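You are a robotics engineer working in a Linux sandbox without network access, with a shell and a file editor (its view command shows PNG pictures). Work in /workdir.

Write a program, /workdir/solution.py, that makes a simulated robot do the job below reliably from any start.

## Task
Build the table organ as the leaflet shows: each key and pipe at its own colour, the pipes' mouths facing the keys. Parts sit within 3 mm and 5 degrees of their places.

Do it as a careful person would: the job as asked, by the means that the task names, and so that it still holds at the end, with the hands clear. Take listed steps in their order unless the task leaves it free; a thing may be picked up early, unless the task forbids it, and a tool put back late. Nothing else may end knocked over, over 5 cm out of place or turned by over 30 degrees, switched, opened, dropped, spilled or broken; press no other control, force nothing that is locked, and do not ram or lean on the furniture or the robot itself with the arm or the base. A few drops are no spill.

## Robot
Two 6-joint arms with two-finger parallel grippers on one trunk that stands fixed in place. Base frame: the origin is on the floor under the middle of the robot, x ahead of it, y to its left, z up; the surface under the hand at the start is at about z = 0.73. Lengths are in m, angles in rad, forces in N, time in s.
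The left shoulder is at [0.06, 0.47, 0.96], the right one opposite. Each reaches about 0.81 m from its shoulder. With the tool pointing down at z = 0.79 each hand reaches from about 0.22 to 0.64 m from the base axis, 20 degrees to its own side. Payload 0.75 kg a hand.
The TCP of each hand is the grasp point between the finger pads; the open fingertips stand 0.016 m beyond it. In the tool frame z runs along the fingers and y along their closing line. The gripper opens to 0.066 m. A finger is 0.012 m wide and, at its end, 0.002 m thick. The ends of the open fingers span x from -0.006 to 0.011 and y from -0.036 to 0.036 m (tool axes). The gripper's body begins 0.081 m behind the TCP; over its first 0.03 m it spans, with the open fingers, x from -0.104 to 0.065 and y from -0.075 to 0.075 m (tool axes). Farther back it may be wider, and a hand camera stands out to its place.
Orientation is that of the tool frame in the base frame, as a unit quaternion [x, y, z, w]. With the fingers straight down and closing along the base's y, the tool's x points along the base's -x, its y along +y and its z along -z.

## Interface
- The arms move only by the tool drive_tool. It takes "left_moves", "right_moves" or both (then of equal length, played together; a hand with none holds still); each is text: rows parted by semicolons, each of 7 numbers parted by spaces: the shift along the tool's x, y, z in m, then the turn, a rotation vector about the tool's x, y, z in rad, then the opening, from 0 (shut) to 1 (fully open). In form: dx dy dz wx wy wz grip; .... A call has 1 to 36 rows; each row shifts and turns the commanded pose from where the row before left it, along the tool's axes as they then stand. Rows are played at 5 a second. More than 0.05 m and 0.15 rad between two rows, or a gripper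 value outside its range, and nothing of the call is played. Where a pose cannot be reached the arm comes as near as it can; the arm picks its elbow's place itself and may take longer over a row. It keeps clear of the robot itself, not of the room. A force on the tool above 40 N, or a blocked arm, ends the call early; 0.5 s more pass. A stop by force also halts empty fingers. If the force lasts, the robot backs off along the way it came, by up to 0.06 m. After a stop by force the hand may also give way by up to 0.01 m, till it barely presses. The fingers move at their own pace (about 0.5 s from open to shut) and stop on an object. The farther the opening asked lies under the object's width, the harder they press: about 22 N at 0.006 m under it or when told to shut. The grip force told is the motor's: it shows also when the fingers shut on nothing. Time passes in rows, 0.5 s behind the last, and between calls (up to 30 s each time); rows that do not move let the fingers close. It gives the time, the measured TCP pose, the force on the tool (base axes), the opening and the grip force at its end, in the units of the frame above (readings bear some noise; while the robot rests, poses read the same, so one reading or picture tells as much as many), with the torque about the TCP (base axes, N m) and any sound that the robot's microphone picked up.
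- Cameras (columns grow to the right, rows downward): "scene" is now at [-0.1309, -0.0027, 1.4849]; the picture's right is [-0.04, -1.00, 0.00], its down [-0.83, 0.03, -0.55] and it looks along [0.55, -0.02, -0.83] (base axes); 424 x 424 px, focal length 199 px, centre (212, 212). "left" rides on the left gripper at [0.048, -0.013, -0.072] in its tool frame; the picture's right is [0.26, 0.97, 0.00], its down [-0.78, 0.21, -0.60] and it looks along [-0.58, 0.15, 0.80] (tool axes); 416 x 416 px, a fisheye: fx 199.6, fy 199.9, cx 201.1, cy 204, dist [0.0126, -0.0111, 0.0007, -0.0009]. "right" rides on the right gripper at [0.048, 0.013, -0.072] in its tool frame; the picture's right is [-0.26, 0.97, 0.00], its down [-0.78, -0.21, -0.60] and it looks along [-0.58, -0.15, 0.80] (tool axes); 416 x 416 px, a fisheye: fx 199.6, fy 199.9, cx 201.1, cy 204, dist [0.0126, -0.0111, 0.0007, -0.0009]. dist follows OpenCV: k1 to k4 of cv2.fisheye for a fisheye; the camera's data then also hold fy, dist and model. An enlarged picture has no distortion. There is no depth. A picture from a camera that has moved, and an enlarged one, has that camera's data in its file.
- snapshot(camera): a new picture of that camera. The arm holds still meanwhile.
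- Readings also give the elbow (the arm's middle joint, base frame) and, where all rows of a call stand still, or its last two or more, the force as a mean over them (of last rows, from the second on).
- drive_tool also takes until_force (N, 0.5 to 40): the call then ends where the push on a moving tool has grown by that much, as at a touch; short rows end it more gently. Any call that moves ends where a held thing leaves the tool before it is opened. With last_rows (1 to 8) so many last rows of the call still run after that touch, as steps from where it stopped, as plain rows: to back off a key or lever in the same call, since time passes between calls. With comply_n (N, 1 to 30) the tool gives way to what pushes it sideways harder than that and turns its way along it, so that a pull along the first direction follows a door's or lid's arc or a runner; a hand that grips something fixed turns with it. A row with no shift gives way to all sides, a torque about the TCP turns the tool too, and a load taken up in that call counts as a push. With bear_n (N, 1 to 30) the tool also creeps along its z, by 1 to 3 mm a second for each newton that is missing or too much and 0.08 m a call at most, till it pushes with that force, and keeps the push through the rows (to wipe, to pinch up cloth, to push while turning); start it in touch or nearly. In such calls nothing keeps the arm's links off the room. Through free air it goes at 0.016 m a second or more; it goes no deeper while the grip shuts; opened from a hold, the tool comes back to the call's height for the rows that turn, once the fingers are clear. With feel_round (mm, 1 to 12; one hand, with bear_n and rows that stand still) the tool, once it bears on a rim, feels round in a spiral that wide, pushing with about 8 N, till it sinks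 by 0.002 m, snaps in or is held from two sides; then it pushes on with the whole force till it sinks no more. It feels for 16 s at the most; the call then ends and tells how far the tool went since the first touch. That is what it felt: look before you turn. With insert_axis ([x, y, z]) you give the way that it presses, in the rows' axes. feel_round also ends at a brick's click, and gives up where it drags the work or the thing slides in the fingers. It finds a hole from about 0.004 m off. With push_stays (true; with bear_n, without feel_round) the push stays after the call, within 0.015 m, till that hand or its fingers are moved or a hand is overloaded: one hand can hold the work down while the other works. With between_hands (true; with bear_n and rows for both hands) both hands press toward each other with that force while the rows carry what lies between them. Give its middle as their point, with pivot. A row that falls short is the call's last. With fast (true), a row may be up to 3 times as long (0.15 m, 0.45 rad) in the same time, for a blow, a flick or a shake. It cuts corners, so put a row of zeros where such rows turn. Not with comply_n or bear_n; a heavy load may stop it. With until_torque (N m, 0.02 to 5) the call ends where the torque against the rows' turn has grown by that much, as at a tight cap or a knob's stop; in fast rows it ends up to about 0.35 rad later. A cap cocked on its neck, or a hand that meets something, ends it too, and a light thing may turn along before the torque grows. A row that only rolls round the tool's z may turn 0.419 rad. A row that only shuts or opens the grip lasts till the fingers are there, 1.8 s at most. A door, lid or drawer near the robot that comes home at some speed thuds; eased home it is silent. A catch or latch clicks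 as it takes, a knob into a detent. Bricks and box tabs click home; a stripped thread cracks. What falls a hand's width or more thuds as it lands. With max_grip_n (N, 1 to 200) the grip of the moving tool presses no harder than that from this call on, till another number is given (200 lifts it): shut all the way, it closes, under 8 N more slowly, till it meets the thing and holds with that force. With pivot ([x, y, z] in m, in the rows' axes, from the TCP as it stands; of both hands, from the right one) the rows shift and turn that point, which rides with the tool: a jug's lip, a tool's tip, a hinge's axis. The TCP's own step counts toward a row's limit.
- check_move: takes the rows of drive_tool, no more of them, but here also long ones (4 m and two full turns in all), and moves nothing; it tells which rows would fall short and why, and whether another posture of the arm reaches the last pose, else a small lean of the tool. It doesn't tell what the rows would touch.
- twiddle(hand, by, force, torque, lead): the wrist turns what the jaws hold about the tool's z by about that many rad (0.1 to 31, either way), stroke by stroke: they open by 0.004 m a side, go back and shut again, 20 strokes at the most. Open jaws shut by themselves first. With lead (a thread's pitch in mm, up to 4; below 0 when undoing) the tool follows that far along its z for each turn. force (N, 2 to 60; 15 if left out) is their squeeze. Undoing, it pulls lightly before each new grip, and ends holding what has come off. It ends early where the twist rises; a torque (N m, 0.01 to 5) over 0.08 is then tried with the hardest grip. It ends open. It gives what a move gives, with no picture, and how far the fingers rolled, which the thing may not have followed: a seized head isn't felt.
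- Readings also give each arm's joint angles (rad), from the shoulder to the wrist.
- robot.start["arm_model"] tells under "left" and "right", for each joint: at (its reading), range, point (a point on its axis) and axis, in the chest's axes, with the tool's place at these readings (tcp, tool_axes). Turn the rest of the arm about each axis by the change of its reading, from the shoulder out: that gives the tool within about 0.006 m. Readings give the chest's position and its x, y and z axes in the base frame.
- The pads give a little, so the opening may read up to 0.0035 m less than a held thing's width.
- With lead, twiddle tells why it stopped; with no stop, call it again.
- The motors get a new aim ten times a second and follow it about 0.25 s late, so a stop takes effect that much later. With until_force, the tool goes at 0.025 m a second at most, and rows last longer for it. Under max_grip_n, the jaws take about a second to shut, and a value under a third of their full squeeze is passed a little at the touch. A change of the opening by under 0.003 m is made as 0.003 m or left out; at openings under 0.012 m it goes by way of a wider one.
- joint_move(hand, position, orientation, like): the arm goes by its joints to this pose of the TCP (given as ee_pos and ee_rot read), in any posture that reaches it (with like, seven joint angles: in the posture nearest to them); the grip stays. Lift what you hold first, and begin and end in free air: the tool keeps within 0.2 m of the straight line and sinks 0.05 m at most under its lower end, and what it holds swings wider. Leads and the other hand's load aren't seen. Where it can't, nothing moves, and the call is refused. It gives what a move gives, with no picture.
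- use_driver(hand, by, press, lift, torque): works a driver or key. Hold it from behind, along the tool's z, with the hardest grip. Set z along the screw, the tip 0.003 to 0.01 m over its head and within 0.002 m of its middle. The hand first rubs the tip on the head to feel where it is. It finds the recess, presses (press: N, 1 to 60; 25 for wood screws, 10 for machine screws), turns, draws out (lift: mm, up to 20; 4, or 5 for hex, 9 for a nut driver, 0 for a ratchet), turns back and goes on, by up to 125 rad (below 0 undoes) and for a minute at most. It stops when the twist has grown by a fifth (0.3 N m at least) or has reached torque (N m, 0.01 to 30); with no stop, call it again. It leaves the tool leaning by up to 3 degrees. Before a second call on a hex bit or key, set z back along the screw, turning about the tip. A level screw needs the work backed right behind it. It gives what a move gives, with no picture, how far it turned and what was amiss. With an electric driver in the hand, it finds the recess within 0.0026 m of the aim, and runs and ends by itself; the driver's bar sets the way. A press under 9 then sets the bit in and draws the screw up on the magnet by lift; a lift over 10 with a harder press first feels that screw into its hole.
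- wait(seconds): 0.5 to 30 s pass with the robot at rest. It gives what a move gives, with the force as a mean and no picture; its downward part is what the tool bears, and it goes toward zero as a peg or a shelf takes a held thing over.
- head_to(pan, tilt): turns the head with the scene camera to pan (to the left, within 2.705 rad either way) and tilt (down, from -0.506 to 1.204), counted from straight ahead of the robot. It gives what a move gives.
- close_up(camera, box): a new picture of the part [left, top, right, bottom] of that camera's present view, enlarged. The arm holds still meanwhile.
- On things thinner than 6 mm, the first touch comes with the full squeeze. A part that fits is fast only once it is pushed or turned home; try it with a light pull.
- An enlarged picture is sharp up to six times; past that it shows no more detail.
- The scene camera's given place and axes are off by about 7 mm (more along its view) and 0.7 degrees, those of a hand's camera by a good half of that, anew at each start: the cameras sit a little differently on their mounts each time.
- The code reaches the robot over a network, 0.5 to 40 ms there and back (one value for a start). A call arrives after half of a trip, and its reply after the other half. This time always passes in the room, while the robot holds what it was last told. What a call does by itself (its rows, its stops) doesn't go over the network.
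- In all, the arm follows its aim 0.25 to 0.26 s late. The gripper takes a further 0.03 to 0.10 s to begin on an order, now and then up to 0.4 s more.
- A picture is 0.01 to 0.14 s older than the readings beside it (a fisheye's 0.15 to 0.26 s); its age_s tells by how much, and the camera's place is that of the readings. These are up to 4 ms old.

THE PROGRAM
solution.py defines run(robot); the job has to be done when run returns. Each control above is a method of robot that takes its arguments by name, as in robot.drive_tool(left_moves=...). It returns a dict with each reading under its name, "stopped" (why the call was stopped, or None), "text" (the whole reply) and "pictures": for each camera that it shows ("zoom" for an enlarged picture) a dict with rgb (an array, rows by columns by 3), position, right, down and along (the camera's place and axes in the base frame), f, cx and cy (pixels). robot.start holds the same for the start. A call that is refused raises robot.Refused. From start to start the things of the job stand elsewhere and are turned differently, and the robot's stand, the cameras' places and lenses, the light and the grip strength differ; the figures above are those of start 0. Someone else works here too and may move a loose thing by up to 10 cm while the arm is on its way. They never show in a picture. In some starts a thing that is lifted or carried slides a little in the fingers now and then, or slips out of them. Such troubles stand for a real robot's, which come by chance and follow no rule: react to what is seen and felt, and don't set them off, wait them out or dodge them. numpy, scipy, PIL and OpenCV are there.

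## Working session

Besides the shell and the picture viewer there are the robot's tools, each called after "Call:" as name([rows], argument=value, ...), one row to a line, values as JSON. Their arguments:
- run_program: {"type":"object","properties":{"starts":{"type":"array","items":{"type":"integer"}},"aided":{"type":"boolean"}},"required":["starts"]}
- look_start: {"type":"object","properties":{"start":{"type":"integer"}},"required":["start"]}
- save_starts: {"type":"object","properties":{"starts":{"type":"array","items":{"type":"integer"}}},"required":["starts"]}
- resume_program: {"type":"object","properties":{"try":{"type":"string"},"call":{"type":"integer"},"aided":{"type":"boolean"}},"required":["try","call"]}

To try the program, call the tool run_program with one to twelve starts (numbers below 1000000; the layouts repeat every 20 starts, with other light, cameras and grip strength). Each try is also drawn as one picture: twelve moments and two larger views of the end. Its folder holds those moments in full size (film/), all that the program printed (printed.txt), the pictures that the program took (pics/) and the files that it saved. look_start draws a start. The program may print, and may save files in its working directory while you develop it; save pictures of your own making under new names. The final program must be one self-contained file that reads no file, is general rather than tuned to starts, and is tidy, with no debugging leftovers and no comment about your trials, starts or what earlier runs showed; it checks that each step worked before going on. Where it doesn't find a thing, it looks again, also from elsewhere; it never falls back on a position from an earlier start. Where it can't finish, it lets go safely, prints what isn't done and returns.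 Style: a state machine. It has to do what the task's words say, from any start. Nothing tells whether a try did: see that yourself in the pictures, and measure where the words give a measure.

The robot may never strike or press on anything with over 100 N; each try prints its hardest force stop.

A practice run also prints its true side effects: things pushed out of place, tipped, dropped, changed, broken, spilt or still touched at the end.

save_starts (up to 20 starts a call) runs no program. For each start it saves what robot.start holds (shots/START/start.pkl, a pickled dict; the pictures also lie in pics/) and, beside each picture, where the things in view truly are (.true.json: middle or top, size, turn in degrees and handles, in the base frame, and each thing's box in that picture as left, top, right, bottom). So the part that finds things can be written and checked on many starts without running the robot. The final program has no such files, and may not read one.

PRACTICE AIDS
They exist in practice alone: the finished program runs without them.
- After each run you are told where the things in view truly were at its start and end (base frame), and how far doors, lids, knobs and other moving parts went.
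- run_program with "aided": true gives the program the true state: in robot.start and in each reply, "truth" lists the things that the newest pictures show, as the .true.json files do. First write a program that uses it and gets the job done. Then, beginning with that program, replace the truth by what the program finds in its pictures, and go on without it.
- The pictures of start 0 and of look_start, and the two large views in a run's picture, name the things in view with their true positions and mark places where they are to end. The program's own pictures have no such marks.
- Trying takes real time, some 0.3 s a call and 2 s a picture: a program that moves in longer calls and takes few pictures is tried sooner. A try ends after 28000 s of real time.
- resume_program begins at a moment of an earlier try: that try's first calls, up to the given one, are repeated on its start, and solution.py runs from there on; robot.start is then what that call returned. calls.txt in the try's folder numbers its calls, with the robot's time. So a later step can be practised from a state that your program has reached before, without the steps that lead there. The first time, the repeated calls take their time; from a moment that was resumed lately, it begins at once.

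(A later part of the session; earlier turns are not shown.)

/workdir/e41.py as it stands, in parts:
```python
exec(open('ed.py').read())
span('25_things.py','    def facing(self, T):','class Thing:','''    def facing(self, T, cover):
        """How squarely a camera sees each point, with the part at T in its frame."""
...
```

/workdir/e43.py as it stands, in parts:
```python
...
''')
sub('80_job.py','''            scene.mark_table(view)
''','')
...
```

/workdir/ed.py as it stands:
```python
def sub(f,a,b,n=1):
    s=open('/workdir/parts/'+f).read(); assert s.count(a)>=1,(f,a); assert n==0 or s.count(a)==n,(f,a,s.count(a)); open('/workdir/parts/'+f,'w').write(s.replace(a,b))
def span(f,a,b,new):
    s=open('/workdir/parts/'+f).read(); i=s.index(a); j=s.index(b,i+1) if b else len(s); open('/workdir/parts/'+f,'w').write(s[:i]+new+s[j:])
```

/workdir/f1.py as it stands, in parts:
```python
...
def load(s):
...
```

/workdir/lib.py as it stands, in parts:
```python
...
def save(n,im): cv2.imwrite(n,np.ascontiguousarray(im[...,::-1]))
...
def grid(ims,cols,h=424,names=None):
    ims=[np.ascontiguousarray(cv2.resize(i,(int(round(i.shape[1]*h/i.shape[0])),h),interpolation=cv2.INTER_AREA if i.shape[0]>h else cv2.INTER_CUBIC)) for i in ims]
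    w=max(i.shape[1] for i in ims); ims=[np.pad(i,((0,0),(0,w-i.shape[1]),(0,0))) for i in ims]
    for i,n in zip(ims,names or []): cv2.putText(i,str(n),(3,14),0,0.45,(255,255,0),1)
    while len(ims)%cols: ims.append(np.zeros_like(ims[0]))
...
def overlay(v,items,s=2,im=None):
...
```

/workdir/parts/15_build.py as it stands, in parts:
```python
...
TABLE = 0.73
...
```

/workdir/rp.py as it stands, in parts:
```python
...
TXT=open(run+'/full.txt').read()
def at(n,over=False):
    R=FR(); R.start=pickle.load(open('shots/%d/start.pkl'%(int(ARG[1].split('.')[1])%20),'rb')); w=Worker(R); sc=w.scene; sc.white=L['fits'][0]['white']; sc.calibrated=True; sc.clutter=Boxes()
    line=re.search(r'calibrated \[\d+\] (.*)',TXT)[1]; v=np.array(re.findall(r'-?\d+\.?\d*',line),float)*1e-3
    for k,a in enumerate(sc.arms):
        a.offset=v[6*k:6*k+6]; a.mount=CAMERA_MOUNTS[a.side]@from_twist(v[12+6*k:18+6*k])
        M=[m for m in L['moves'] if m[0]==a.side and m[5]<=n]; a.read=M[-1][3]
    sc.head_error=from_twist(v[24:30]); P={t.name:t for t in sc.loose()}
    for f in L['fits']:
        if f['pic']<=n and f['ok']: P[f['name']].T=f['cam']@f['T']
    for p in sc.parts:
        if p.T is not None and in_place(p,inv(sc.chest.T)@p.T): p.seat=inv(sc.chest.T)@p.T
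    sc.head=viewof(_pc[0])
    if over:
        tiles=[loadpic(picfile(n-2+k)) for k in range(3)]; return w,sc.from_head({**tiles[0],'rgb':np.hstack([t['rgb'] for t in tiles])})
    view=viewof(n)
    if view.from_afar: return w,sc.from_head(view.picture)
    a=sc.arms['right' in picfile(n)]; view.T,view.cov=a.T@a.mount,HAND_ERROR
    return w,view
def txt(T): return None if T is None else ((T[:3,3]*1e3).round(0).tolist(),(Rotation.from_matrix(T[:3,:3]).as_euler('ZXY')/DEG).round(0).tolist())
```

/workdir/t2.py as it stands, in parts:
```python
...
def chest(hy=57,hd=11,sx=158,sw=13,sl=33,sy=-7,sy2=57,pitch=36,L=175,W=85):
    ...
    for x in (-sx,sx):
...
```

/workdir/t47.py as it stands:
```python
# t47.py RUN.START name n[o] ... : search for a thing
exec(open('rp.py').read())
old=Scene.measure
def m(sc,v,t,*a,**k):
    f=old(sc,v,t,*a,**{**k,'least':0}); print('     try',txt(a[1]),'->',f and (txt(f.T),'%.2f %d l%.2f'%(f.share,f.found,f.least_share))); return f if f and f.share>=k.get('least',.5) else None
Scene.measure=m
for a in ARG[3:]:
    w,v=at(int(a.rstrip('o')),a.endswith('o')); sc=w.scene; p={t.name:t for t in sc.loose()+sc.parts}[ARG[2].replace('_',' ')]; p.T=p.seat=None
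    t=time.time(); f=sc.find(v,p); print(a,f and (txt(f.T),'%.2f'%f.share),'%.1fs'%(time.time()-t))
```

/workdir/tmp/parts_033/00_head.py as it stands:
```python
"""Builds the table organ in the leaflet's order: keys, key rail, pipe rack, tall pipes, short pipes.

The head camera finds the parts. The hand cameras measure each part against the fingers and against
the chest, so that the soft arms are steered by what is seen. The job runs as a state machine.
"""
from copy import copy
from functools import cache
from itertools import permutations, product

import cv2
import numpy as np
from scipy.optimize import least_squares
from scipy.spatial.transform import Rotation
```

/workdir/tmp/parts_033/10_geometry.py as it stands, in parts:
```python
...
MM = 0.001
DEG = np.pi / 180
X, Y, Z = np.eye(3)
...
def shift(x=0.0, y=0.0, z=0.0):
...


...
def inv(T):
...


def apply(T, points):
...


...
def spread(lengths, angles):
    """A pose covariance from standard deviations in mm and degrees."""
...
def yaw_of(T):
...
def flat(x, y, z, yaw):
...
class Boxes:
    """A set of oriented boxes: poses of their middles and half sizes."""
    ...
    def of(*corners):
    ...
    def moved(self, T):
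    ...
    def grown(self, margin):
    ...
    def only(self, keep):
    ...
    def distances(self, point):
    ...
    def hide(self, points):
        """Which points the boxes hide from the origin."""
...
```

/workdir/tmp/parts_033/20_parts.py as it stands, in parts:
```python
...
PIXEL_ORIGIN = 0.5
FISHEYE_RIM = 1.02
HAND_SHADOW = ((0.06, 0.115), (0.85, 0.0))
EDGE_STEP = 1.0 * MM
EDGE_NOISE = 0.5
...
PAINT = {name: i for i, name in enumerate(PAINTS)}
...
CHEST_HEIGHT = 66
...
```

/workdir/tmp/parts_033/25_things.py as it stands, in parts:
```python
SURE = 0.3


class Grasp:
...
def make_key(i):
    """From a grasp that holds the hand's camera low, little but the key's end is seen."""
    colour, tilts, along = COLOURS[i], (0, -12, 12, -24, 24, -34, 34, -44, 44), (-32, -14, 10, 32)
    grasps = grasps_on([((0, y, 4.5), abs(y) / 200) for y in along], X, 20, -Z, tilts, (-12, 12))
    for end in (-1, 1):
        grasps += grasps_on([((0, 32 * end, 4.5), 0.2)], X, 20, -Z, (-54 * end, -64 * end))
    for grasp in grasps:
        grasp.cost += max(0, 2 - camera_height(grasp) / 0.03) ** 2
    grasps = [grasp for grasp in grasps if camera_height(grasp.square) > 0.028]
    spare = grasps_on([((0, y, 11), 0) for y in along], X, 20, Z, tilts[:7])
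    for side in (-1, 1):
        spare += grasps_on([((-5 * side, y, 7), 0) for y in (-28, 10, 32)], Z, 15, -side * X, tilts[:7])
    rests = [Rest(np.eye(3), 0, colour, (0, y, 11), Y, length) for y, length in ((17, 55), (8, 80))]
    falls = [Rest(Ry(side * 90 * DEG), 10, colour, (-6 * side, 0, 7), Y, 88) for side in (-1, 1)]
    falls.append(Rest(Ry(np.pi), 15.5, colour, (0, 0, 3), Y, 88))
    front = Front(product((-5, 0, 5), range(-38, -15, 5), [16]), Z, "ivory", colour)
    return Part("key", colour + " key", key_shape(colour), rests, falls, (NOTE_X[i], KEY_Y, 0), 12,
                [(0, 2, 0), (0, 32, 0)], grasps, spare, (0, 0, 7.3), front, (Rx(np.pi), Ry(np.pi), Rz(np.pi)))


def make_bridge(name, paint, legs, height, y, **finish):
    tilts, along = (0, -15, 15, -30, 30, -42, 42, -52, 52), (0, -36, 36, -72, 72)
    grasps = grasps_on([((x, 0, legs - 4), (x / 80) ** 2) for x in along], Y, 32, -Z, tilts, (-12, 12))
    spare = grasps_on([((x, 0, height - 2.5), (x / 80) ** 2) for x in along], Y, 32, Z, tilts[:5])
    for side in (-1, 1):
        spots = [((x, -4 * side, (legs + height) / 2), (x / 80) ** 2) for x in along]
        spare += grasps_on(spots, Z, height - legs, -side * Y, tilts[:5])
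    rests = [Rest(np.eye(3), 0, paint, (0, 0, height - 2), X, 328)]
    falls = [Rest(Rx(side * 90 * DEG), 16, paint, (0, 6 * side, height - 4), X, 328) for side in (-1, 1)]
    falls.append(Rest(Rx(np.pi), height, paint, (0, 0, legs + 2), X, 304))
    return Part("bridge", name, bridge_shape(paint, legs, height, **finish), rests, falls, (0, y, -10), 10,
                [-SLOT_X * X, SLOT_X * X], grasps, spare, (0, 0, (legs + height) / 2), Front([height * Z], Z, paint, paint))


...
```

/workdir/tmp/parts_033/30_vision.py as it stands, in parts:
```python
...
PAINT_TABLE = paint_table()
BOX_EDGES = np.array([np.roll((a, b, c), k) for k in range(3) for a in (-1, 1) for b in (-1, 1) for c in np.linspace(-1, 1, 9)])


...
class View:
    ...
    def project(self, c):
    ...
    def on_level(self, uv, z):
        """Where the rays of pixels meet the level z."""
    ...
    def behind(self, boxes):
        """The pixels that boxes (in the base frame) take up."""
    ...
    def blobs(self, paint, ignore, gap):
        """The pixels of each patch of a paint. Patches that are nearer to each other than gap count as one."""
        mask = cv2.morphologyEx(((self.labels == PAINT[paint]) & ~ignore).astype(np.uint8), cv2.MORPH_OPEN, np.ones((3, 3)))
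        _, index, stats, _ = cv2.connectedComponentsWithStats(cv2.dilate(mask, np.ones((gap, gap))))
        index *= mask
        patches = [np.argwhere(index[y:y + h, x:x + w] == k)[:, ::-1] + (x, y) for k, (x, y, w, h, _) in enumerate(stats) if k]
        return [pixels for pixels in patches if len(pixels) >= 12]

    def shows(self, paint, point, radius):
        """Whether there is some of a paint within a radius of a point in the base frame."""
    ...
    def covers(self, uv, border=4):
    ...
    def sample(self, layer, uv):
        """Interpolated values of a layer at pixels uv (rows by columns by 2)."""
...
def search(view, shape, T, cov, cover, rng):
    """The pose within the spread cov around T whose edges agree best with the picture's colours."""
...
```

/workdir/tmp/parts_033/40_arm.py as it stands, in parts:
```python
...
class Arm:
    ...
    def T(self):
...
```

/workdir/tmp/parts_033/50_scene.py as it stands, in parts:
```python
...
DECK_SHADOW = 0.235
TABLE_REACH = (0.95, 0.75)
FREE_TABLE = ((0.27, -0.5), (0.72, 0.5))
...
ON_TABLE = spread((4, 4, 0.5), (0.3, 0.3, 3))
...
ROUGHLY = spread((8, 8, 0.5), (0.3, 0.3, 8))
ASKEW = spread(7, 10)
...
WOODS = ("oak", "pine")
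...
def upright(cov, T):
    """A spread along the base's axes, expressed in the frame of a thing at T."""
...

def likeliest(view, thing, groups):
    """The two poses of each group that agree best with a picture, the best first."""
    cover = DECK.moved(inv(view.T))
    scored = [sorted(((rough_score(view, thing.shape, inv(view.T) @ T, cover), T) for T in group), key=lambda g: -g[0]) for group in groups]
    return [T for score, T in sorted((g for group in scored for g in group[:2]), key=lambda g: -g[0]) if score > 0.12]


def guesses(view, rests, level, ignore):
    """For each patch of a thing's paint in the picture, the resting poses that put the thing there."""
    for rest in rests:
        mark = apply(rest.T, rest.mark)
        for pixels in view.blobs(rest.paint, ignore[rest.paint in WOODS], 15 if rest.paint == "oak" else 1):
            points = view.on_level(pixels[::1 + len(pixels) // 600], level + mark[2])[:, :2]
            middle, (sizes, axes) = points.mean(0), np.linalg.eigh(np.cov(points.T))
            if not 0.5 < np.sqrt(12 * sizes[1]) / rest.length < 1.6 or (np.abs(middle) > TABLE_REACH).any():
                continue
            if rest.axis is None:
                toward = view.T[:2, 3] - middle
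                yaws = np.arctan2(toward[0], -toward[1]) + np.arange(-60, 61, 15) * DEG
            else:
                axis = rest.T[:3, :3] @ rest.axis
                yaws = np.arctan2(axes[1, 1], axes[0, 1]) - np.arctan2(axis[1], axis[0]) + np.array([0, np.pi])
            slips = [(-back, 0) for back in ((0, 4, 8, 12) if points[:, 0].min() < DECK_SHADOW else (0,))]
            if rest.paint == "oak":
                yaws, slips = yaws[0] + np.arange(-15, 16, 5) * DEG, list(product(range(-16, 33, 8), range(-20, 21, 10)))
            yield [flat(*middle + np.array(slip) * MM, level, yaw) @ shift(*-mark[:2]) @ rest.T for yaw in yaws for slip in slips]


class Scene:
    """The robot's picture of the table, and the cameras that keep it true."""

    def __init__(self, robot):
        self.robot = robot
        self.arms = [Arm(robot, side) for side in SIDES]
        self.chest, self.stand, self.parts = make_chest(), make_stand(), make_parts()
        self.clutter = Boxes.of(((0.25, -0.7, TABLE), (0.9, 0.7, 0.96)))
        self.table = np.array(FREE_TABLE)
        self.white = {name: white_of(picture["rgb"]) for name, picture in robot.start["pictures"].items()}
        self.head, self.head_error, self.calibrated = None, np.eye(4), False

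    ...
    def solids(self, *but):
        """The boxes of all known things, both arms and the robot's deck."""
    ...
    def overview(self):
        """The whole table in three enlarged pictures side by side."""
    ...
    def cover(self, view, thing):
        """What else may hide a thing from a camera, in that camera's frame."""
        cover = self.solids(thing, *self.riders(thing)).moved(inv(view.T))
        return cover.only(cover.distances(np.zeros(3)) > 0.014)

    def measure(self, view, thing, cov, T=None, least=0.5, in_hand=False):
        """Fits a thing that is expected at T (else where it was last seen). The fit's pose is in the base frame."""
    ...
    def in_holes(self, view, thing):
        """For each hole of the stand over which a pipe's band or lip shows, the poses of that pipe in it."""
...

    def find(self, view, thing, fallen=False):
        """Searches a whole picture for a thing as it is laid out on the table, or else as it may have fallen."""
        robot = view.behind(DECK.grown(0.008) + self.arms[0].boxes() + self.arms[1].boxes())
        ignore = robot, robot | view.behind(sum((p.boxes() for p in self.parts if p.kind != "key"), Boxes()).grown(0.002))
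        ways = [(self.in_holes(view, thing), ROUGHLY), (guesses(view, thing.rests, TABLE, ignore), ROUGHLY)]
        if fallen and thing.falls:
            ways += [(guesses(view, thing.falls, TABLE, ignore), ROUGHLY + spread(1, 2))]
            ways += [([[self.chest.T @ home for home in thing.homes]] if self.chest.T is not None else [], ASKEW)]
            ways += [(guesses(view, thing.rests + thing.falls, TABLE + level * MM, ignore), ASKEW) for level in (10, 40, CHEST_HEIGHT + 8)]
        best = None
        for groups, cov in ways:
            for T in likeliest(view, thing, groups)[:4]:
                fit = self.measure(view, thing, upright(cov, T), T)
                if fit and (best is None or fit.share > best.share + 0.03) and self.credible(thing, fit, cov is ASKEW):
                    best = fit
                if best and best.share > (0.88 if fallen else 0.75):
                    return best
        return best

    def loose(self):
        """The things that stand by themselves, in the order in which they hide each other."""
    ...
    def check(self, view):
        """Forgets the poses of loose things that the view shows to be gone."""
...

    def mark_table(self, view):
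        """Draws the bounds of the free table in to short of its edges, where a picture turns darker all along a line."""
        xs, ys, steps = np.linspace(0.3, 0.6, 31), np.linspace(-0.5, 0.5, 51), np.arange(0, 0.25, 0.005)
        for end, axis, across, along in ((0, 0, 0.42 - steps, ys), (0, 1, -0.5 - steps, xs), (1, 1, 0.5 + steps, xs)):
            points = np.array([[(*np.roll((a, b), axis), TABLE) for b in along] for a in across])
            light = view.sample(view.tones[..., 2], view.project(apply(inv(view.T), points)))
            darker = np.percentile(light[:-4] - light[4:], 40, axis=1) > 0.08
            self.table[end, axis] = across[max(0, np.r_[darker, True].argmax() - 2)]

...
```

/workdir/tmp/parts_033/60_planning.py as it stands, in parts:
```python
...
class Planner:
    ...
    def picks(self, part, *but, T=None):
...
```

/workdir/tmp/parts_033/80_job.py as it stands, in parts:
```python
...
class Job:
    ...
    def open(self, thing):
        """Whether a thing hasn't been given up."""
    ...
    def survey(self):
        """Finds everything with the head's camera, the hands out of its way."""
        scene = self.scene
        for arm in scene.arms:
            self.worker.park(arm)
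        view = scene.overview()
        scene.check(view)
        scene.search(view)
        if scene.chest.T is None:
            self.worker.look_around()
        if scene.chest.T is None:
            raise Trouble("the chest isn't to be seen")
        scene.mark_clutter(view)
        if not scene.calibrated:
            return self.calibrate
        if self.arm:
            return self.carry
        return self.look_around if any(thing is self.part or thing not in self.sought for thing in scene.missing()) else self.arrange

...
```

View /workdir/tmp/show.png

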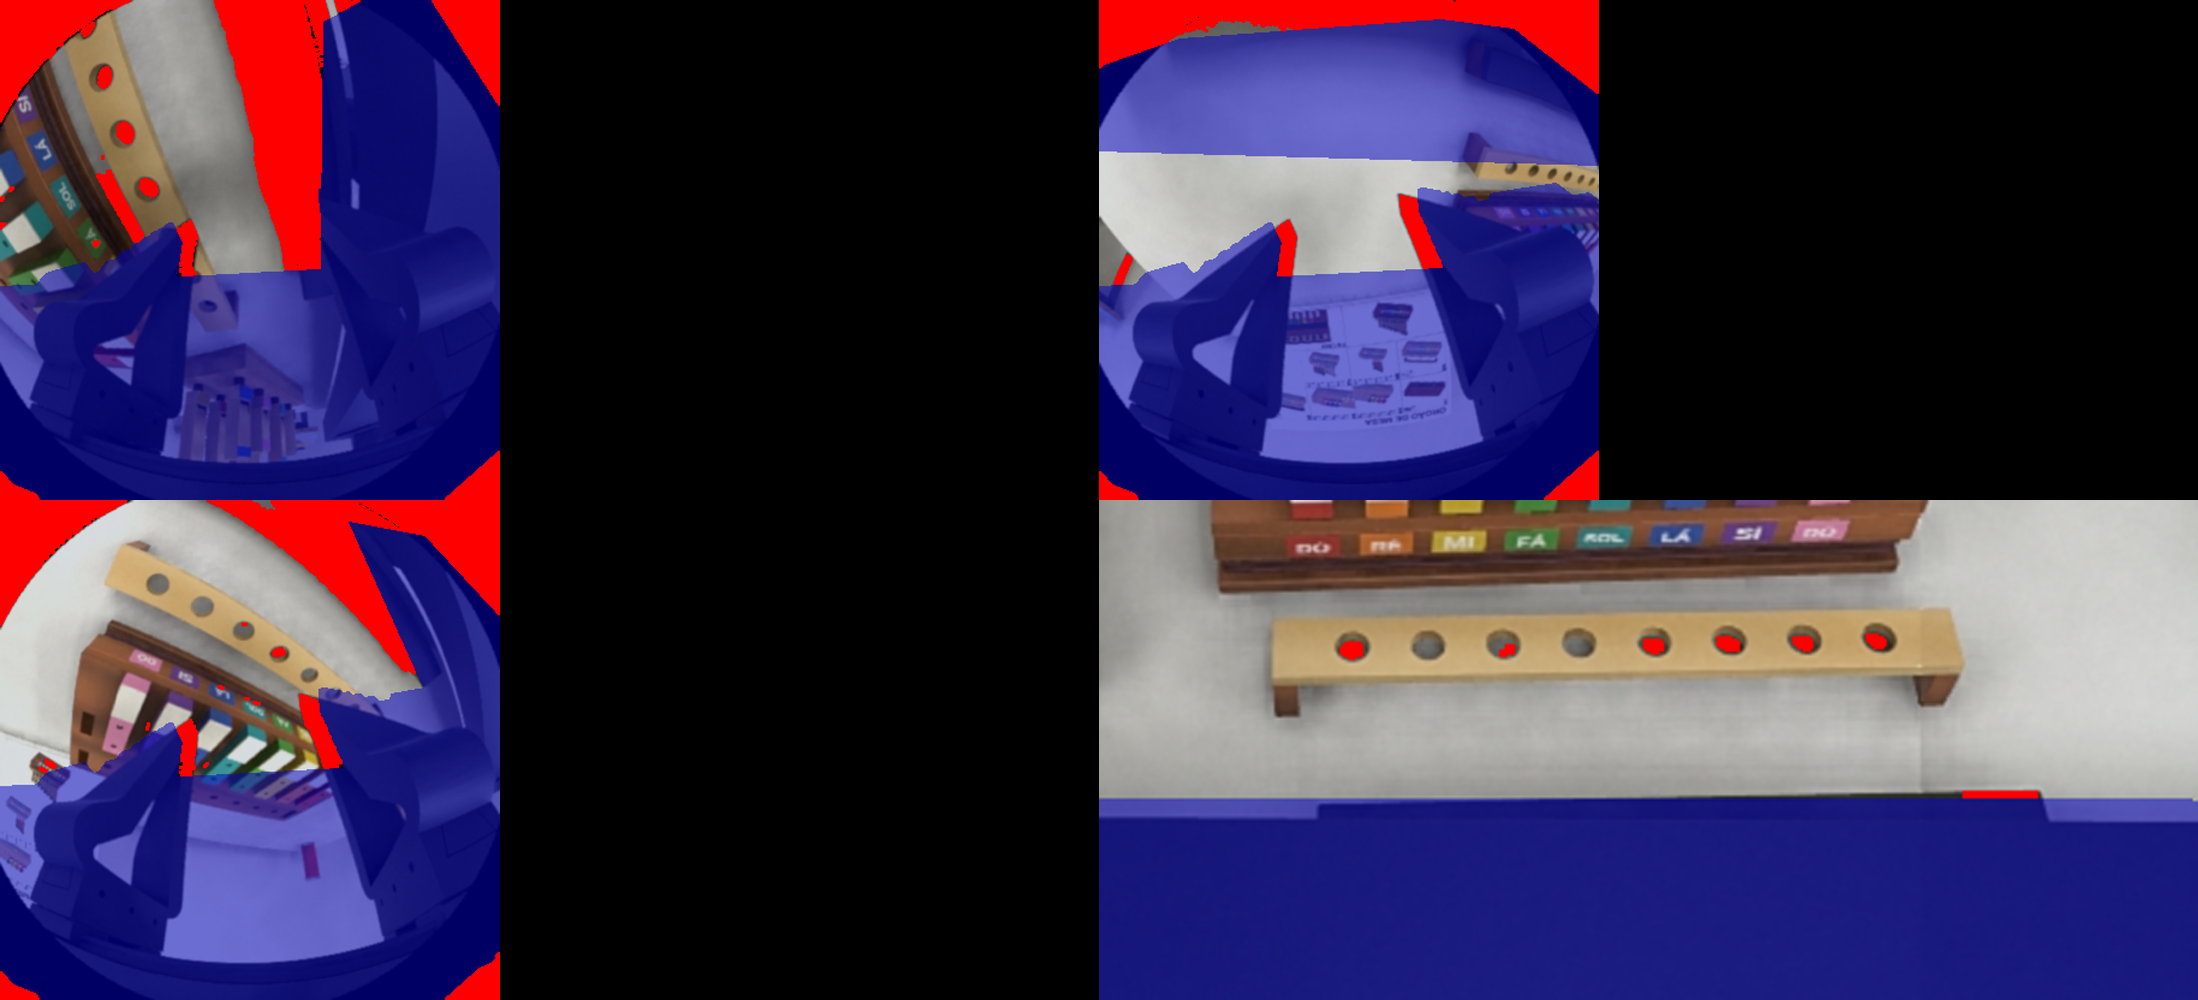

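```bash
cd /workdir && for f in runs/0[23]*/full.txt; do python - "$f" <<'E'
import sys,re
L=open(sys.argv[1]).read().splitlines()
for i,l in enumerate(L):
    m=re.match(r'(\[\d+ \d+s\]|aside \[\d+\]) (.*?):? (left|right) tip\[(.*?)\] z\[(.*?)\]',l)
    if m:
        z=[float(x) for x in m[5].split()]; n=m[2]
        if (n.endswith('key') and abs(z[0])==0.2) or (n in('key rail','pipe rack') and abs(z[1])==0.2):
            print(sys.argv[1][5:-9],m[1],n,z,'|',' | '.join(x.strip()[:75] for x in L[i+1:i+3]))
E
done | cut -c1-230 | tail -30
```

```text
021_start38 [543 510s] key rail [0.0, -0.2, -1.0] | REFUSED 561 joint_move it found no way there; nothing moved | Setback: a move of the left arm was refused: it found no way there; nothing
021_start38 [574 543s] key rail [0.0, -0.2, -1.0] | closed [589] w31.8 off [ 0.2 -0.2  0.  -0.1 -0.2  0.1] | set down [601] [513.92 458.61 818.39]
022_start54 [317 345s] orange key [0.2, 0.2, -1.0] | closed [331] w18.8 off [ 0.4  0.7 -0.3  0.2  0.2  0.1] | set down [341] [ 349.81 -460.78  795.35]
022_start59 [95 113s] red key [0.2, 0.2, -1.0] | nofit 101 red key 0.44 54 | nofit 105 red key 0.38 48
029_start78 aside [73] key rail [0.0, -0.2, -1.0] | REFUSED 87 joint_move it found no way there; nothing moved | TEXT 87 t: 123.5 left_ee_pos: [0.2204, 0.0857, 0.7664] left_ee_rot: [-0.691
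030_start81 [640 593s] key rail [0.0, 0.2, -1.0] | closed [655] w32.0 off [ 0.1 -0.  -0.2  0.9 -0.   0.1] | Setback: there is no room to put the key rail down.
030_start93 [538 504s] pipe rack [0.0, -0.2, -1.0] | closed [558] w31.7 off [-0.5 -0.8  0.5 -0.2 -0.5 -0.1] | set down [567] [289.32 -82.38 825.49]
030_start95 [601 563s] pipe rack [0.0, 0.2, -1.0] | closed [618] w31.6 off [ 0.2  0.2 -0.7  0.1  0.1  0. ] | set down [627] [314.06 -33.64 829.02]
030_start96 [240 251s] yellow key [0.2, 0.2, -1.0] | closed [255] w19.1 off [ 0.2  1.2  0.5 -0.1  0.5  0.2] | set down [264] [ 533.83 -505.41  798.77]
031_start101 [543 480s] key rail [0.0, -0.2, -1.0] | closed [565] w31.7 off [ 1.1 -0.4 -2.3  0.   0.2 -0.2] | set down [576] [325.71 319.67 818.42]
031_start113 [565 511s] pipe rack [0.0, 0.2, -1.0] | closed [582] w31.5 off [ 0.2 -0.  -0.   0.1 -0.1  0. ] | set down [594] [ 296.08 -148.1   824.25]
031_start114 [278 323s] orange key [0.2, 0.2, -1.0] | closed [292] w19.4 off [-0.1  0.3 -0.4  0.   0.5  0.5] | set down [303] [326.22 -98.28 797.08]
031_start118 aside [74] key rail [0.0, -0.2, -1.0] | closed [90] w31.9 off [-0.6 -0.1  0.2 -0.3 -0.   0.2] | set down [103] [423.86 429.12 815.1 ]
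032_start115 [661 625s] pipe rack [0.0, -0.2, -1.0] | closed [676] w31.7 off [-0.5  0.5  0.9  0.   0.   0.1] | set down [686] [292.59  17.49 822.41]
032_start134 [286 351s] orange key [0.2, 0.2, -1.0] | closed [300] w19.0 off [-0.1  0.6 -0.   0.1  0.1  0.3] | set down [312] [ 547.66 -255.31  799.31]
032_start138 aside [70] key rail [0.0, -0.2, -1.0] | closed [86] w31.4 off [0.5 0.1 1.4 0.1 0.3 0.1] | set down [99] [429.86 412.42 815.09]
032_start158 aside [74] key rail [0.0, -0.2, -1.0] | closed [88] w31.5 off [-0.5 -0.2  0.5 -0.   0.1 -0.1] | set down [101] [346.75 378.92 813.04]
033_start174 [319 359s] orange key [0.2, 0.2, -1.0] | closed [332] w19.1 off [ 0.2  0.4  0.3 -0.1  0.4  0.1] | set down [344] [ 324.22 -506.61  795.21]
033_start178 aside [76] key rail [0.0, -0.2, -1.0] | closed [90] w32.0 off [-0.7 -0.  -0.6  0.  -0.2 -0.2] | set down [104] [370.42 420.63 814.74]
033_start198 aside [75] key rail [0.0, -0.2, -1.0] | closed [91] w31.6 off [ 0.2 -0.4  0.9 -0.2 -0.2 -0.2] | set down [105] [368.25 418.94 815.32]
```

```bash
cd /workdir && cat > t49.py <<'E'
exec(open('rp.py').read())
n=int(re.findall(r'survey \[(\d+)\]',TXT)[-1] if 0 else re.findall(r'survey \[(\d+)\]',TXT)[1]); w,v=at(n,True); o=[]
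for y in (-.33,-.25,.2,.3):
    xs=np.arange(.16,.2,.0005); P=np.array([[(x,y+d,.835) for d in(-.02,0,.02)] for x in xs]); l=v.sample(v.image.mean(2),v.project(apply(inv(v.T),P))).max(1); o.append(round((xs[(l>.45).argmax()]-.176)*1e3,1))
print(ARG[1],o)
E
for d in runs/03[23]_*; do s=${d#*start}; r=${d:6:2}; python t49.py $r.$s 2>&1 | tail -1; done | sed 's/np.float64//g' | paste - - | column -t | cut -c1-150
```

```text
bash: column: command not found
```

```bash
cd /workdir && for d in runs/03[23]_*; do s=${d#*start}; r=${d:6:2}; python t49.py $r.$s 2>&1 | tail -1; done | sed 's/np.float64//g; s/[()]//g' | paste - - - | cut -c1-150
```

```text
32.104 [-0.5, 0.0, 4.0, 5.0]	32.105 [5.0, 5.5, 7.5, 8.0]	32.106 [-0.5, -1.0, -1.0, -1.0]
32.110 [5.5, 5.5, 3.5, 3.5]	32.115 [7.0, 7.0, 6.5, 6.5]	32.116 [6.5, 6.5, 6.5, 6.0]
32.120 [2.5, 2.5, 1.5, 1.0]	32.129 [1.5, 2.0, 3.0, 3.5]	32.131 [0.5, 0.5, 0.5, 0.5]
32.134 [0.0, 0.0, -1.0, -1.5]	32.138 [7.5, 7.0, 6.0, 5.0]	32.158 [6.0, 6.0, 6.5, 6.0]
33.160 [0.0, 0.0, 0.0, -0.5]	33.163 [-2.0, -2.0, -3.5, -3.5]	33.167 [-1.0, -1.0, -1.0, -1.0]
33.169 [0.5, 1.0, 2.5, 3.0]	33.171 [0.0, 0.5, 2.0, 2.0]	33.174 [1.5, 1.0, -2.0, -3.0]
33.177 [3.0, 3.0, 5.0, 5.5]	33.178 [7.5, 7.5, 6.0, 5.5]	33.179 [2.5, 2.5, 5.0, 5.5]
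33.180 [1.0, 1.0, 0.0, 0.0]	33.189 [1.0, 2.0, 4.0, 4.5]	33.198 [8.0, 7.5, 5.5, 5.0]
```

```bash
cd /workdir && grep -n "DECK\|behind(\|blobs(" parts/*.py mock.py | cut -c1-170; sed -n 60,140p mock.py
```

```text
parts/30_vision.py:77:    def behind(self, boxes):
parts/30_vision.py:87:    def blobs(self, paint, ignore, gap):
parts/50_scene.py:4:DECK = Boxes.of(((-0.3, -0.7, 0.772), (0.176, 0.7, 0.835)))
parts/50_scene.py:5:DECK_SHADOW = 0.235
parts/50_scene.py:48:    cover = DECK.moved(inv(view.T))
parts/50_scene.py:57:        for pixels in view.blobs(rest.paint, ignore[rest.paint in WOODS], 15 if rest.paint == "oak" else 1):
parts/50_scene.py:68:            slips = [(-back, 0) for back in ((0, 4, 8, 12) if points[:, 0].min() < DECK_SHADOW else (0,))]
parts/50_scene.py:129:        return sum((t.boxes() for t in [self.chest, self.stand] + self.parts + self.arms if t not in but), DECK)
parts/50_scene.py:257:                and (not askew or DECK.clearance(points) > -0.004 and self.solids(thing, *self.arms).clearance(points) < 0.01))
parts/50_scene.py:261:        robot = view.behind(DECK.grown(0.008) + self.arms[0].boxes() + self.arms[1].boxes())
parts/50_scene.py:262:        ignore = robot, robot | view.behind(sum((p.boxes() for p in self.parts if p.kind != "key"), Boxes()).grown(0.002))
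parts/50_scene.py:329:        marked &= ~view.behind(self.solids().grown(0.012))
parts/60_planning.py:341:            if points[:, 0].min() > DECK_SHADOW and fixed.clearance(points) > 0.012:
mock.py:19:    def others(s,*but): return sum((t.boxes() for t in s.T.values() if t not in but),DECK)
mock.py:38:        d=arm_room(a,q,pts,arm_boxes(o,s.q[o],s.w[o])+FIXTURES+DECK,.01)
        for r in rows:
            T=T@from_twist(r[:6]); qs=postures(a,T)
            if np.abs(r[:6]).max()>1e-5: s.setq(a,min(qs,key=lambda q:np.abs(q-s.q[a]).sum()))
            s.fingers(a,r[6]*FULL_OPENING)
        return s.reply(s.slip(a) if len(rows)>2 else None)
    def fingers(s,a,w):
        T=tool_at(a,s.q[a]); h=s.held[a]
        if h and w>s.w[a]:
            s.held[a]=None; s.w[a]=w; p=h[0]
            if p.name=='chest' or any(x and x[0] is p for x in s.held.values()): return
            D=inv(s.W.chest.T)@p.T; H=p.home_near(D); m=apply(D,p.feet)-apply(H,p.feet)
            if np.abs(m[:,:2]).max()<.0025 and m[:,2].max()<.009 and apart(D,H)[1]<.2:
                p.seat=H@pose(Rx(2.2*DEG)) if p.kind=='pipe' and s.rng.random()<OPT['lean'] else H; p.T=s.W.chest.T@p.seat; s.order.append(s.W.parts.index(p)); return
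            for r in p.rests*(p.kind!='pipe')+p.falls:
                F=p.T@inv(r.T)
                if tilt_of(F)<30*DEG and apply(p.T,p.surface)[:,2].min()<TABLE+.006: p.T=levelled(F,TABLE)@r.T; return
            s.scatter(p,p.T[:2,3],.02); s.ev('let fall '+p.name)
        elif not h:
            if w<s.w[a]-1e-4 and w<.005:
                pad=apply(T,FINGERTIP-Z*.003)
                for t in s.W.parts+[s.W.chest]:
                    i=t.boxes().distances(pad).argmin()
                    if t.boxes().distances(pad)[i]<.004:
                        g=inv(t.T)@T
                        if t.name=='chest': s.w[a]=.0104
                        else:
                            g=t.squared(g); t.seat=None; ax=np.abs(g[:3,1]).argmax(); s.w[a]=(.0145 if t.kind=='key' and ax==2 else 2*t.shape.boxes.half[0][ax])-.001; t.T=T@inv(g)
                        s.held[a]=(t,g); return
            s.w[a]=w
    def wait(s,seconds): return s.reply()
    def head_to(s,**k): return s.reply()
def _hand(sc,arm):
    arm.settle(); sc.robot.calls+=1; v=copy(sc.lens[arm.side]); v.T=arm.T@arm.mount; v.cov=HAND_ERROR; return v
def _aim(sc):
    sc.lens={k:View(p,sc.white[k]) for k,p in sc.robot.start['pictures'].items()}; v=sc.head=copy(sc.lens['scene'])
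    v.T=v.read=pose(np.array([[0,-1,0],[-np.sin(.9),0,-np.cos(.9)],[np.cos(.9),0,-np.sin(.9)]]).T,v.T[:3,3]); v.focal=v.focal*3.3; v.centre=np.array([636.,300.]); v.image=np.zeros((600,1272,1),'u1'); v.cov=spread(1.5,.15)
def _measure(sc,view,thing,cov,T=None,least=.5,in_hand=False):
    R=sc.robot; T=thing.T if T is None else T; true=R.T[thing.name].T; seen=inv(view.T)@T; cov=cov if in_hand else cov+carried(view.cov,seen)
    if getattr(thing,'kind','')=='bridge': true=min((true,true@pose(Rz(np.pi))),key=lambda A:apart(A,T)[1])
    share=.95; cover=sc.cover(view,thing); shape=sc.shape_of(thing); best=min(thing.twins,key=lambda w:apart(true@w,T)[1])
    if not np.allclose(best,np.eye(4)): true=true@best; share=.75
    line=Outline(view,shape,inv(view.T)@true,cover); n=(line.inner!=line.outer).sum(); xi=to_twist(inv(T)@true); S=np.linalg.inv(cov+spread(1,.4))
    if n<21 or xi@S@xi>30: return None
    J=edge_jacobian(view,line,inv(view.T)@true)*np.sqrt(line.weight)[:,None]
    return Fit(true@from_twist(R.rng.normal(0,[.00015]*3+[.0005]*3)),J.T@J,true,np.linalg.inv(cov+1e-14*np.eye(6)),int(n*share),n)
def _find(sc,view,thing,fallen=False):
    T=sc.robot.T[thing.name].T
    if tilt_of(T)>.5 and not fallen: return None
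    if tilt_of(T)>.5 and len(thing.twins)>1 and sc.robot.rng.random()<.6:
        ok=[T@w for w in thing.twins if abs((T@w)[2,2]-T[2,2])<.1]; T=ok[sc.robot.rng.integers(len(ok))]
    f=_measure(sc,view,thing,ROUGHLY,T)
    if f: f.share=.9
    return f
def _offsets(sc,sights,head=None):
    if head: sc.calibrated=True; sc.chest.T=sc.robot.W.chest.T.copy()
def _count(sc,*a): sc.robot.calls+=1; return sc.head
Scene.hand_view=_hand; Scene.aim_head=_aim; Scene.head_view=_count; Scene.overview=_count; Scene.measure=_measure; Scene.find=_find; Scene.fit_offsets=_offsets; Scene.fit_mount=lambda *a:None
def _clutter(sc,v): sc.clutter=Boxes.of(((.78,-.6,TABLE),(.9,.6,1.)))
Scene.mark_clutter=_clutter
def _table(sc,v): sc.table=np.array([(.29,-.7),(.72,.52)] if sc.robot.n in(9,10) else [(.275,-.68),(.72,.61)])
Scene.mark_table=_table
def _support(f,view,T,cover):
    R=Mock.now; name=next(p.name for p in R.job.scene.parts if p.front is f); rays=apply(T,f.points)
    s=np.mean((f.facing(T,cover)>.25)*view.covers(view.project(rays)))*(.8 if apart(view.T@T,R.T[name].T)[1]<.7 else -.8)
    return s if abs(s)>SURE/2 else 0.
Front.support=_support
def _wrap(cls,name,after):
    old=getattr(cls,name)
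    def new(*a,**k):
        r=old(*a,**k); after(r,*a,**k); return r
    setattr(cls,name,new)
def _desc(h): g=h.grasp.T; return '%s tip%s z%s q%s gap%.0f cost%.2f'%(h.arm.side,(apply(g,FINGERTIP)*1e3).round(0),g[:3,2].round(1),h.qs[0].round(1),h.gap*1e3,h.cost)
_wrap(Planner,'first_hold',lambda h,s,p,*a:print('[%d] %s:'%(s.scene.robot.calls,p.name),_desc(h)))
_wrap(Planner,'next_holds',lambda hs,s,a:(print('  next',' | '.join(_desc(h) for h in hs)),s.scene.robot.events.append('swap') if len(hs)==2 else 0))
_wrap(Planner,'pull',lambda r,s:r and s.scene.robot.ev('pull %s'%((r[1].T-r[0].T)[:2,3]*1e3).round(0)))
_wrap(Worker,'examine',lambda r,w,p:print('  examined',p.name,p.support))
_wrap(Worker,'set_down',lambda r,w,a,k:w.robot.ev('aside'))
_wrap(Job,'count',lambda r,j,t:isinstance(t,(Trouble,str)) or traceback.print_exc(file=sys.stdout))
def trial(n,seed,verbose):
    R=Mock(n,seed); t=time.time(); buf=io.StringIO()
    with contextlib.redirect_stdout(buf):
```

```bash
cd /workdir && cat > e1.py <<'E'
exec(open('ed.py').read())
span('30_vision.py','    def behind(self, boxes):','        _, index, stats','''    def clear_of(self, boxes, mask):
        """The part of a mask that is in the picture and that boxes (in the base frame) don't take up."""
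        uv = np.argwhere(mask)[:, ::-1]
        uv = uv[self.covers(uv, 0)]
        points, boxes = apply(inv(self.T), self.on_level(uv, TABLE)), boxes.moved(inv(self.T))
        for k in np.flatnonzero(boxes.distances(np.zeros(3)) > LENS_ROOM):
            free = ~boxes.only([k]).hide(points)
            uv, points = uv[free], points[free]
        mask = np.zeros(mask.shape, np.uint8)
        mask[uv[:, 1], uv[:, 0]] = 1
        return mask

    def blobs(self, paint, ignore, gap):
        """The pixels of each patch of a paint. Patches that are nearer to each other than gap count as one."""
        mask = cv2.morphologyEx(self.clear_of(ignore, self.labels == PAINT[paint]), cv2.MORPH_OPEN, np.ones((3, 3)))
''')
sub('30_vision.py','''BOX_EDGES = np.array([np.roll((a, b, c), k) for k in range(3) for a in (-1, 1) for b in (-1, 1) for c in np.linspace(-1, 1, 9)])
''','')
sub('20_parts.py','FISHEYE_RIM = 1.02\n','FISHEYE_RIM = 1.02\nLENS_ROOM = 0.014\n')
sub('50_scene.py','cover.distances(np.zeros(3)) > 0.014','cover.distances(np.zeros(3)) > LENS_ROOM')
sub('50_scene.py','''DECK = Boxes.of(((-0.3, -0.7, 0.772), (0.176, 0.7, 0.835)))
''','''DECK_EDGE = np.array([0.176, 0, 0.835])
DECK = Boxes.of(((-0.3, -0.7, 0.772), DECK_EDGE + 0.7 * Y))
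''')
sub('50_scene.py','''def likeliest(view, thing, groups):
    """The two poses of each group that agree best with a picture, the best first."""
    cover = DECK.moved(inv(view.T))
''','''def likeliest(view, thing, groups, cover):
    """The two poses of each group that agree best with a picture, the best first."""
''')
span('50_scene.py','def guesses(','class Scene','''def guesses(view, rests, level, patches):
    """For each patch of a thing's paint in the picture, the resting poses that put the thing, or a part of it, there."""
    for rest in rests:
        mark = apply(rest.T, rest.mark)
        for pixels in patches[rest.paint]:
            points = view.on_level(pixels[::1 + len(pixels) // 600], level + mark[2])[:, :2]
            middle, (sizes, axes) = points.mean(0), np.linalg.eigh(np.cov(points.T))
            if not 0.4 < np.sqrt(12 * sizes[1]) / rest.length < 1.6 or (np.abs(middle) > TABLE_REACH).any():
                continue
            slips = [-back * MM * X[:2] for back in (range(0, 17, 4) if points[:, 0].min() < DECK_SHADOW else [0])]
            if rest.axis is None:
                toward = view.T[:2, 3] - middle
                yaws = np.arctan2(toward[0], -toward[1]) + np.arange(-60, 61, 15) * DEG
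            else:
                axis, along = rest.T[:3, :3] @ rest.axis, (points - middle) @ axes[:, 1]
                yaws = np.arctan2(axes[1, 1], axes[0, 1]) - np.arctan2(axis[1], axis[0]) + np.array([0, np.pi])
                ends = (along.min() + rest.length / 2, along.max() - rest.length / 2) if np.ptp(along) < 0.85 * rest.length else ()
                slips += [slip + end * axes[:, 1] for slip in slips for end in ends]
            if rest.paint == "oak":
                yaws, slips = yaws[0] + np.arange(-15, 16, 5) * DEG, np.array(list(product(range(-16, 33, 8), range(-20, 21, 10)))) * MM
            yield [flat(*middle + slip, level, yaw) @ shift(*-mark[:2]) @ rest.T for yaw in yaws for slip in slips]


''')
sub('50_scene.py','''        self.table = np.array(FREE_TABLE)
''','''        self.table, self.deck = np.array(FREE_TABLE), DECK
''')
sub('50_scene.py','if t not in but), DECK)','if t not in but), self.deck)')
sub('50_scene.py','not askew or DECK.clearance','not askew or self.deck.clearance')
span('50_scene.py','    def find(self, view, thing','        best = None','''    def patches(self, view, paint):
        """The patches of a paint that aren't the robot nor, if it is a wood, a known part."""
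        known = self.arms + [part for part in self.parts if part.kind != "key" and paint in WOODS]
        return view.blobs(paint, sum((t.boxes() for t in known), self.deck).grown(0.002), 15 if paint == "oak" else 1)

    def find(self, view, thing, fallen=False):
        """Searches a whole picture for a thing as it is laid out on the table, or else as it may have fallen."""
        patches = {paint: self.patches(view, paint) for paint in {rest.paint for rest in thing.rests + thing.falls * fallen}}
        ways = [(self.in_holes(view, thing), ROUGHLY), (guesses(view, thing.rests, TABLE, patches), ROUGHLY)]
        if fallen and thing.falls:
            ways += [(guesses(view, thing.falls, TABLE, patches), ROUGHLY + spread(1, 2))]
            ways += [([[self.chest.T @ home for home in thing.homes]] if self.chest.T is not None else [], ASKEW)]
            ways += [(guesses(view, thing.rests + thing.falls, TABLE + level * MM, patches), ASKEW) for level in (10, 40, CHEST_HEIGHT + 8)]
''')
sub('50_scene.py','likeliest(view, thing, groups)[:4]','likeliest(view, thing, groups, self.deck.moved(inv(view.T)))[:4]')
sub('50_scene.py','''    def mark_table(self, view):''','''    def mark_deck(self, view):
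        """Moves the robot's dark deck to where its front edge shows."""
        xs, ys = np.arange(-0.025, 0.025, 0.0005), np.linspace(-0.42, 0.42, 43)
        points = DECK_EDGE + np.array([[(x, y, 0) for y in ys] for x in xs])
        light = view.sample(view.tones[..., 2], view.project(apply(inv(view.T), points))) > -0.8
        slope, offset = siegelslopes(xs[light.argmax(0)], ys)
        self.deck = DECK.moved(flat(offset, 0, 0, -slope))

    def mark_table(self, view):''')
sub('50_scene.py','''        marked &= ~view.behind(self.solids().grown(0.012))
        feet = view.on_level(np.argwhere(marked)[:, ::-1], TABLE)''','''        feet = view.on_level(np.argwhere(view.clear_of(self.solids().grown(0.012), marked))[:, ::-1], TABLE)''')
sub('00_head.py','import Rotation\n','import Rotation\nfrom scipy.stats import siegelslopes\n')
sub('80_job.py','''        view = scene.overview()
        scene.check(view)
        scene.search(view)''','''        view = scene.overview()
        scene.mark_deck(view)
        scene.check(view)
        scene.search(view)''')
E
python e1.py && sed -i 's/^    if over:$/    if over or 1:\n        m=int(re.findall(r"survey \\[(\\d+)\\]",TXT)[1]); tiles=[loadpic(picfile(m-2+k)) for k in range(3)]; sc.mark_deck(sc.from_head({**tiles[0],"rgb":np.hstack([t["rgb"] for t in tiles])}))\n    if over:/' rp.py && sed -i 's/^Scene.mark_table=_table/Scene.mark_table=_table; Scene.mark_deck=lambda *a:None/' mock.py && python t47.py 33.177 key_rail 519 528o 532 540
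```

```text
     try ([197.0, -92.0, 730.0], [92.0, 0.0, 0.0]) -> (([197.0, -90.0, 730.0], [90.0, 0.0, -0.0]), '0.71 54 l0.09')
     try ([197.0, -92.0, 730.0], [-88.0, 0.0, 0.0]) -> (([197.0, -90.0, 731.0], [-90.0, -0.0, 0.0]), '0.69 53 l0.12')
     try ([236.0, 628.0, 730.0], [-93.0, 0.0, 0.0]) -> None
     try ([236.0, 628.0, 730.0], [87.0, 0.0, 0.0]) -> None
519 (([197.0, -90.0, 731.0], [-90.0, -0.0, 0.0]), '0.69') 0.8s
     try ([205.0, -172.0, 730.0], [-89.0, 0.0, 0.0]) -> (([208.0, -147.0, 730.0], [-89.0, 0.0, 0.0]), '1.00 88 l1.00')
528o (([208.0, -147.0, 730.0], [-89.0, 0.0, 0.0]), '1.00') 0.3s
     try ([182.0, -492.0, 730.0], [-94.0, 0.0, 0.0]) -> (([189.0, -494.0, 730.0], [-90.0, 0.0, -0.0]), '0.75 70 l0.40')
532 (([189.0, -494.0, 730.0], [-90.0, 0.0, -0.0]), '0.75') 0.4s
     try ([194.0, -145.0, 730.0], [-84.0, 0.0, 0.0]) -> (([211.0, -145.0, 729.0], [-90.0, 0.0, -0.0]), '0.66 46 l0.41')
     try ([194.0, -139.0, 730.0], [-84.0, 0.0, 0.0]) -> (([210.0, -143.0, 728.0], [-90.0, 0.0, -0.0]), '0.61 41 l0.34')
540 (([211.0, -145.0, 729.0], [-90.0, 0.0, -0.0]), '0.66') 0.6s
```

```bash
cd /workdir && cat > t50.py <<'E'
exec(open('rp.py').read())
ims=[]
for a in ARG[3:]:
    w,v=at(int(a.rstrip('o')),a.endswith('o')); sc=w.scene; p={t.name:t for t in sc.loose()+sc.parts}[ARG[2].replace('_',' ')]; p.T=p.seat=None
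    f=sc.find(v,p); ims.append(overlay(v,[(p.shape,inv(v.T)@f.T,sc.cover(v,p))] if f else [],1.2))
save('tmp/show.png',grid(ims,3,500))
E
python t50.py 33.177 key_rail 519 532 540
```

```text
(no output)
```

View /workdir/tmp/show.png

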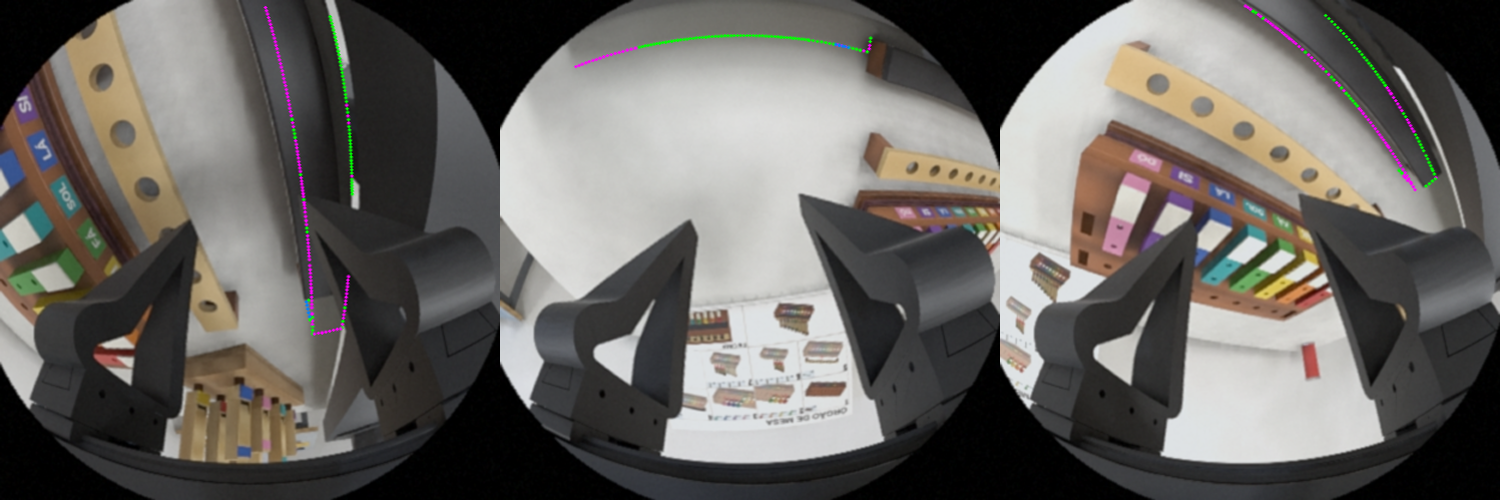

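```bash
cd /workdir && cat > e2.py <<'E'
exec(open('ed.py').read())
sub('25_things.py','X, 20, -Z, tilts, (-12, 12))','X, 20, -Z, tilts, LEANS)')
sub('25_things.py','Y, 32, -Z, tilts, (-12, 12))','Y, 32, -Z, tilts, LEANS)')
sub('25_things.py','SURE = 0.3\n','SURE = 0.3\nLEANS = (-12, 12, -24, 24)\n')
E
python e2.py; cat > t51.py <<'E'
exec(open('rp.py').read())
w,v=at(519); sc=w.scene; r=sc.parts[8]; r.T=flat(.208,-.147,TABLE,-89*DEG); sc.arms[1].width=.048
f=sc.measure(v,r,upright(ON_TABLE,r.T),least=0); print(txt(f.T),f.share,f.found)
save('tmp/show.png',overlay(v,[(r.shape,inv(v.T)@f.T,sc.cover(v,r))],2))
print(sc.deck.T[0,:3,3]+sc.deck.half[0])
for x in (0.22,0.21,0.205,0.2,0.195,0.19):
    r.T=flat(x,-.143,TABLE,yaw_of(r.T)); t=time.time(); A=w.planner.picks(r); print(x,len(A),[(round(float(h.cost),1),h.grasp.T[:3,2].round(1).tolist(),h.gap) for h in A[:3]],time.time()-t)
k=sc.parts[0]; r.T=None
for x in (0.22,0.21,0.205,0.2,0.195,0.19):
    k.T=flat(x,-.33,TABLE,0); t=time.time(); A=w.planner.picks(k); print(x,len(A),[(round(float(h.cost),1),h.grasp.T[:3,2].round(1).tolist(),h.gap) for h in A[:3]],time.time()-t)
E
python t51.py 33.177; python - <<'E'
import pickle
for s in (178,198):
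    L=pickle.load(open('/workdir/runs/033_start%d/log.pkl'%s,'rb'))
    print([(f['pic'],round(f['share'],2),f['found']) for f in L['fits'] if f['name']=='key rail' and 75<f['pic']<100])
E
```

```text
([208.0, -147.0, 730.0], [-88.0, -0.0, 0.0]) 0.7046979865771812 105
[0.18069126 0.70013197 0.835     ]
0.22 124 [(0.9, [0.0, -0.2, -1.0], 0.011), (0.9, [0.0, -0.2, -1.0], 0.011), (1.0, [0.0, -0.2, -1.0], 0.011)] 0.2853250503540039
0.21 57 [(1.5, [0.0, -0.4, -0.9], 0.016), (1.5, [0.0, -0.4, -0.9], 0.016), (1.6, [0.0, -0.4, -0.9], 0.016)] 0.16965651512145996
0.205 35 [(1.9, [0.0, -0.4, -0.9], 0.007), (1.9, [0.0, -0.4, -0.9], 0.007), (1.9, [-0.3, -0.4, -0.9], 0.007)] 0.13843655586242676
0.2 2 [(3.5, [0.0, -0.4, -0.9], 0.007), (3.6, [0.0, -0.4, -0.9], 0.007)] 0.09738469123840332
0.195 0 [] 0.08321928977966309
0.19 0 [] 0.07685017585754395
0.22 40 [(1.9, [-0.2, 0.0, -1.0], 0.007), (1.9, [-0.2, 0.0, -1.0], 0.007), (1.9, [-0.2, 0.0, -1.0], 0.007)] 0.1835951805114746
0.21 32 [(2.1, [-0.2, 0.0, -1.0], 0.007), (2.1, [-0.2, 0.0, -1.0], 0.007), (2.1, [-0.2, 0.0, -1.0], 0.007)] 0.1369616985321045
0.205 24 [(3.6, [-0.4, 0.2, -0.9], 0.007), (3.6, [-0.4, -0.2, -0.9], 0.007), (3.6, [-0.4, 0.2, -0.9], 0.007)] 0.10504698753356934
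0.2 8 [(3.7, [-0.4, 0.2, -0.9], 0.007), (3.7, [-0.4, -0.2, -0.9], 0.007), (3.7, [-0.4, 0.2, -0.9], 0.007)] 0.09272336959838867
0.195 0 [] 0.06067466735839844
0.19 0 [] 0.053620338439941406
[(76, 0.97, 94), (83, 0.92, 186), (86, 0.87, 182), (89, 0.86, 216), (93, 0.99, 164), (94, 0.88, 221)]
[(83, 0.81, 158), (86, 0.9, 212), (90, 0.92, 225), (94, 0.95, 157), (95, 0.92, 224)]
```

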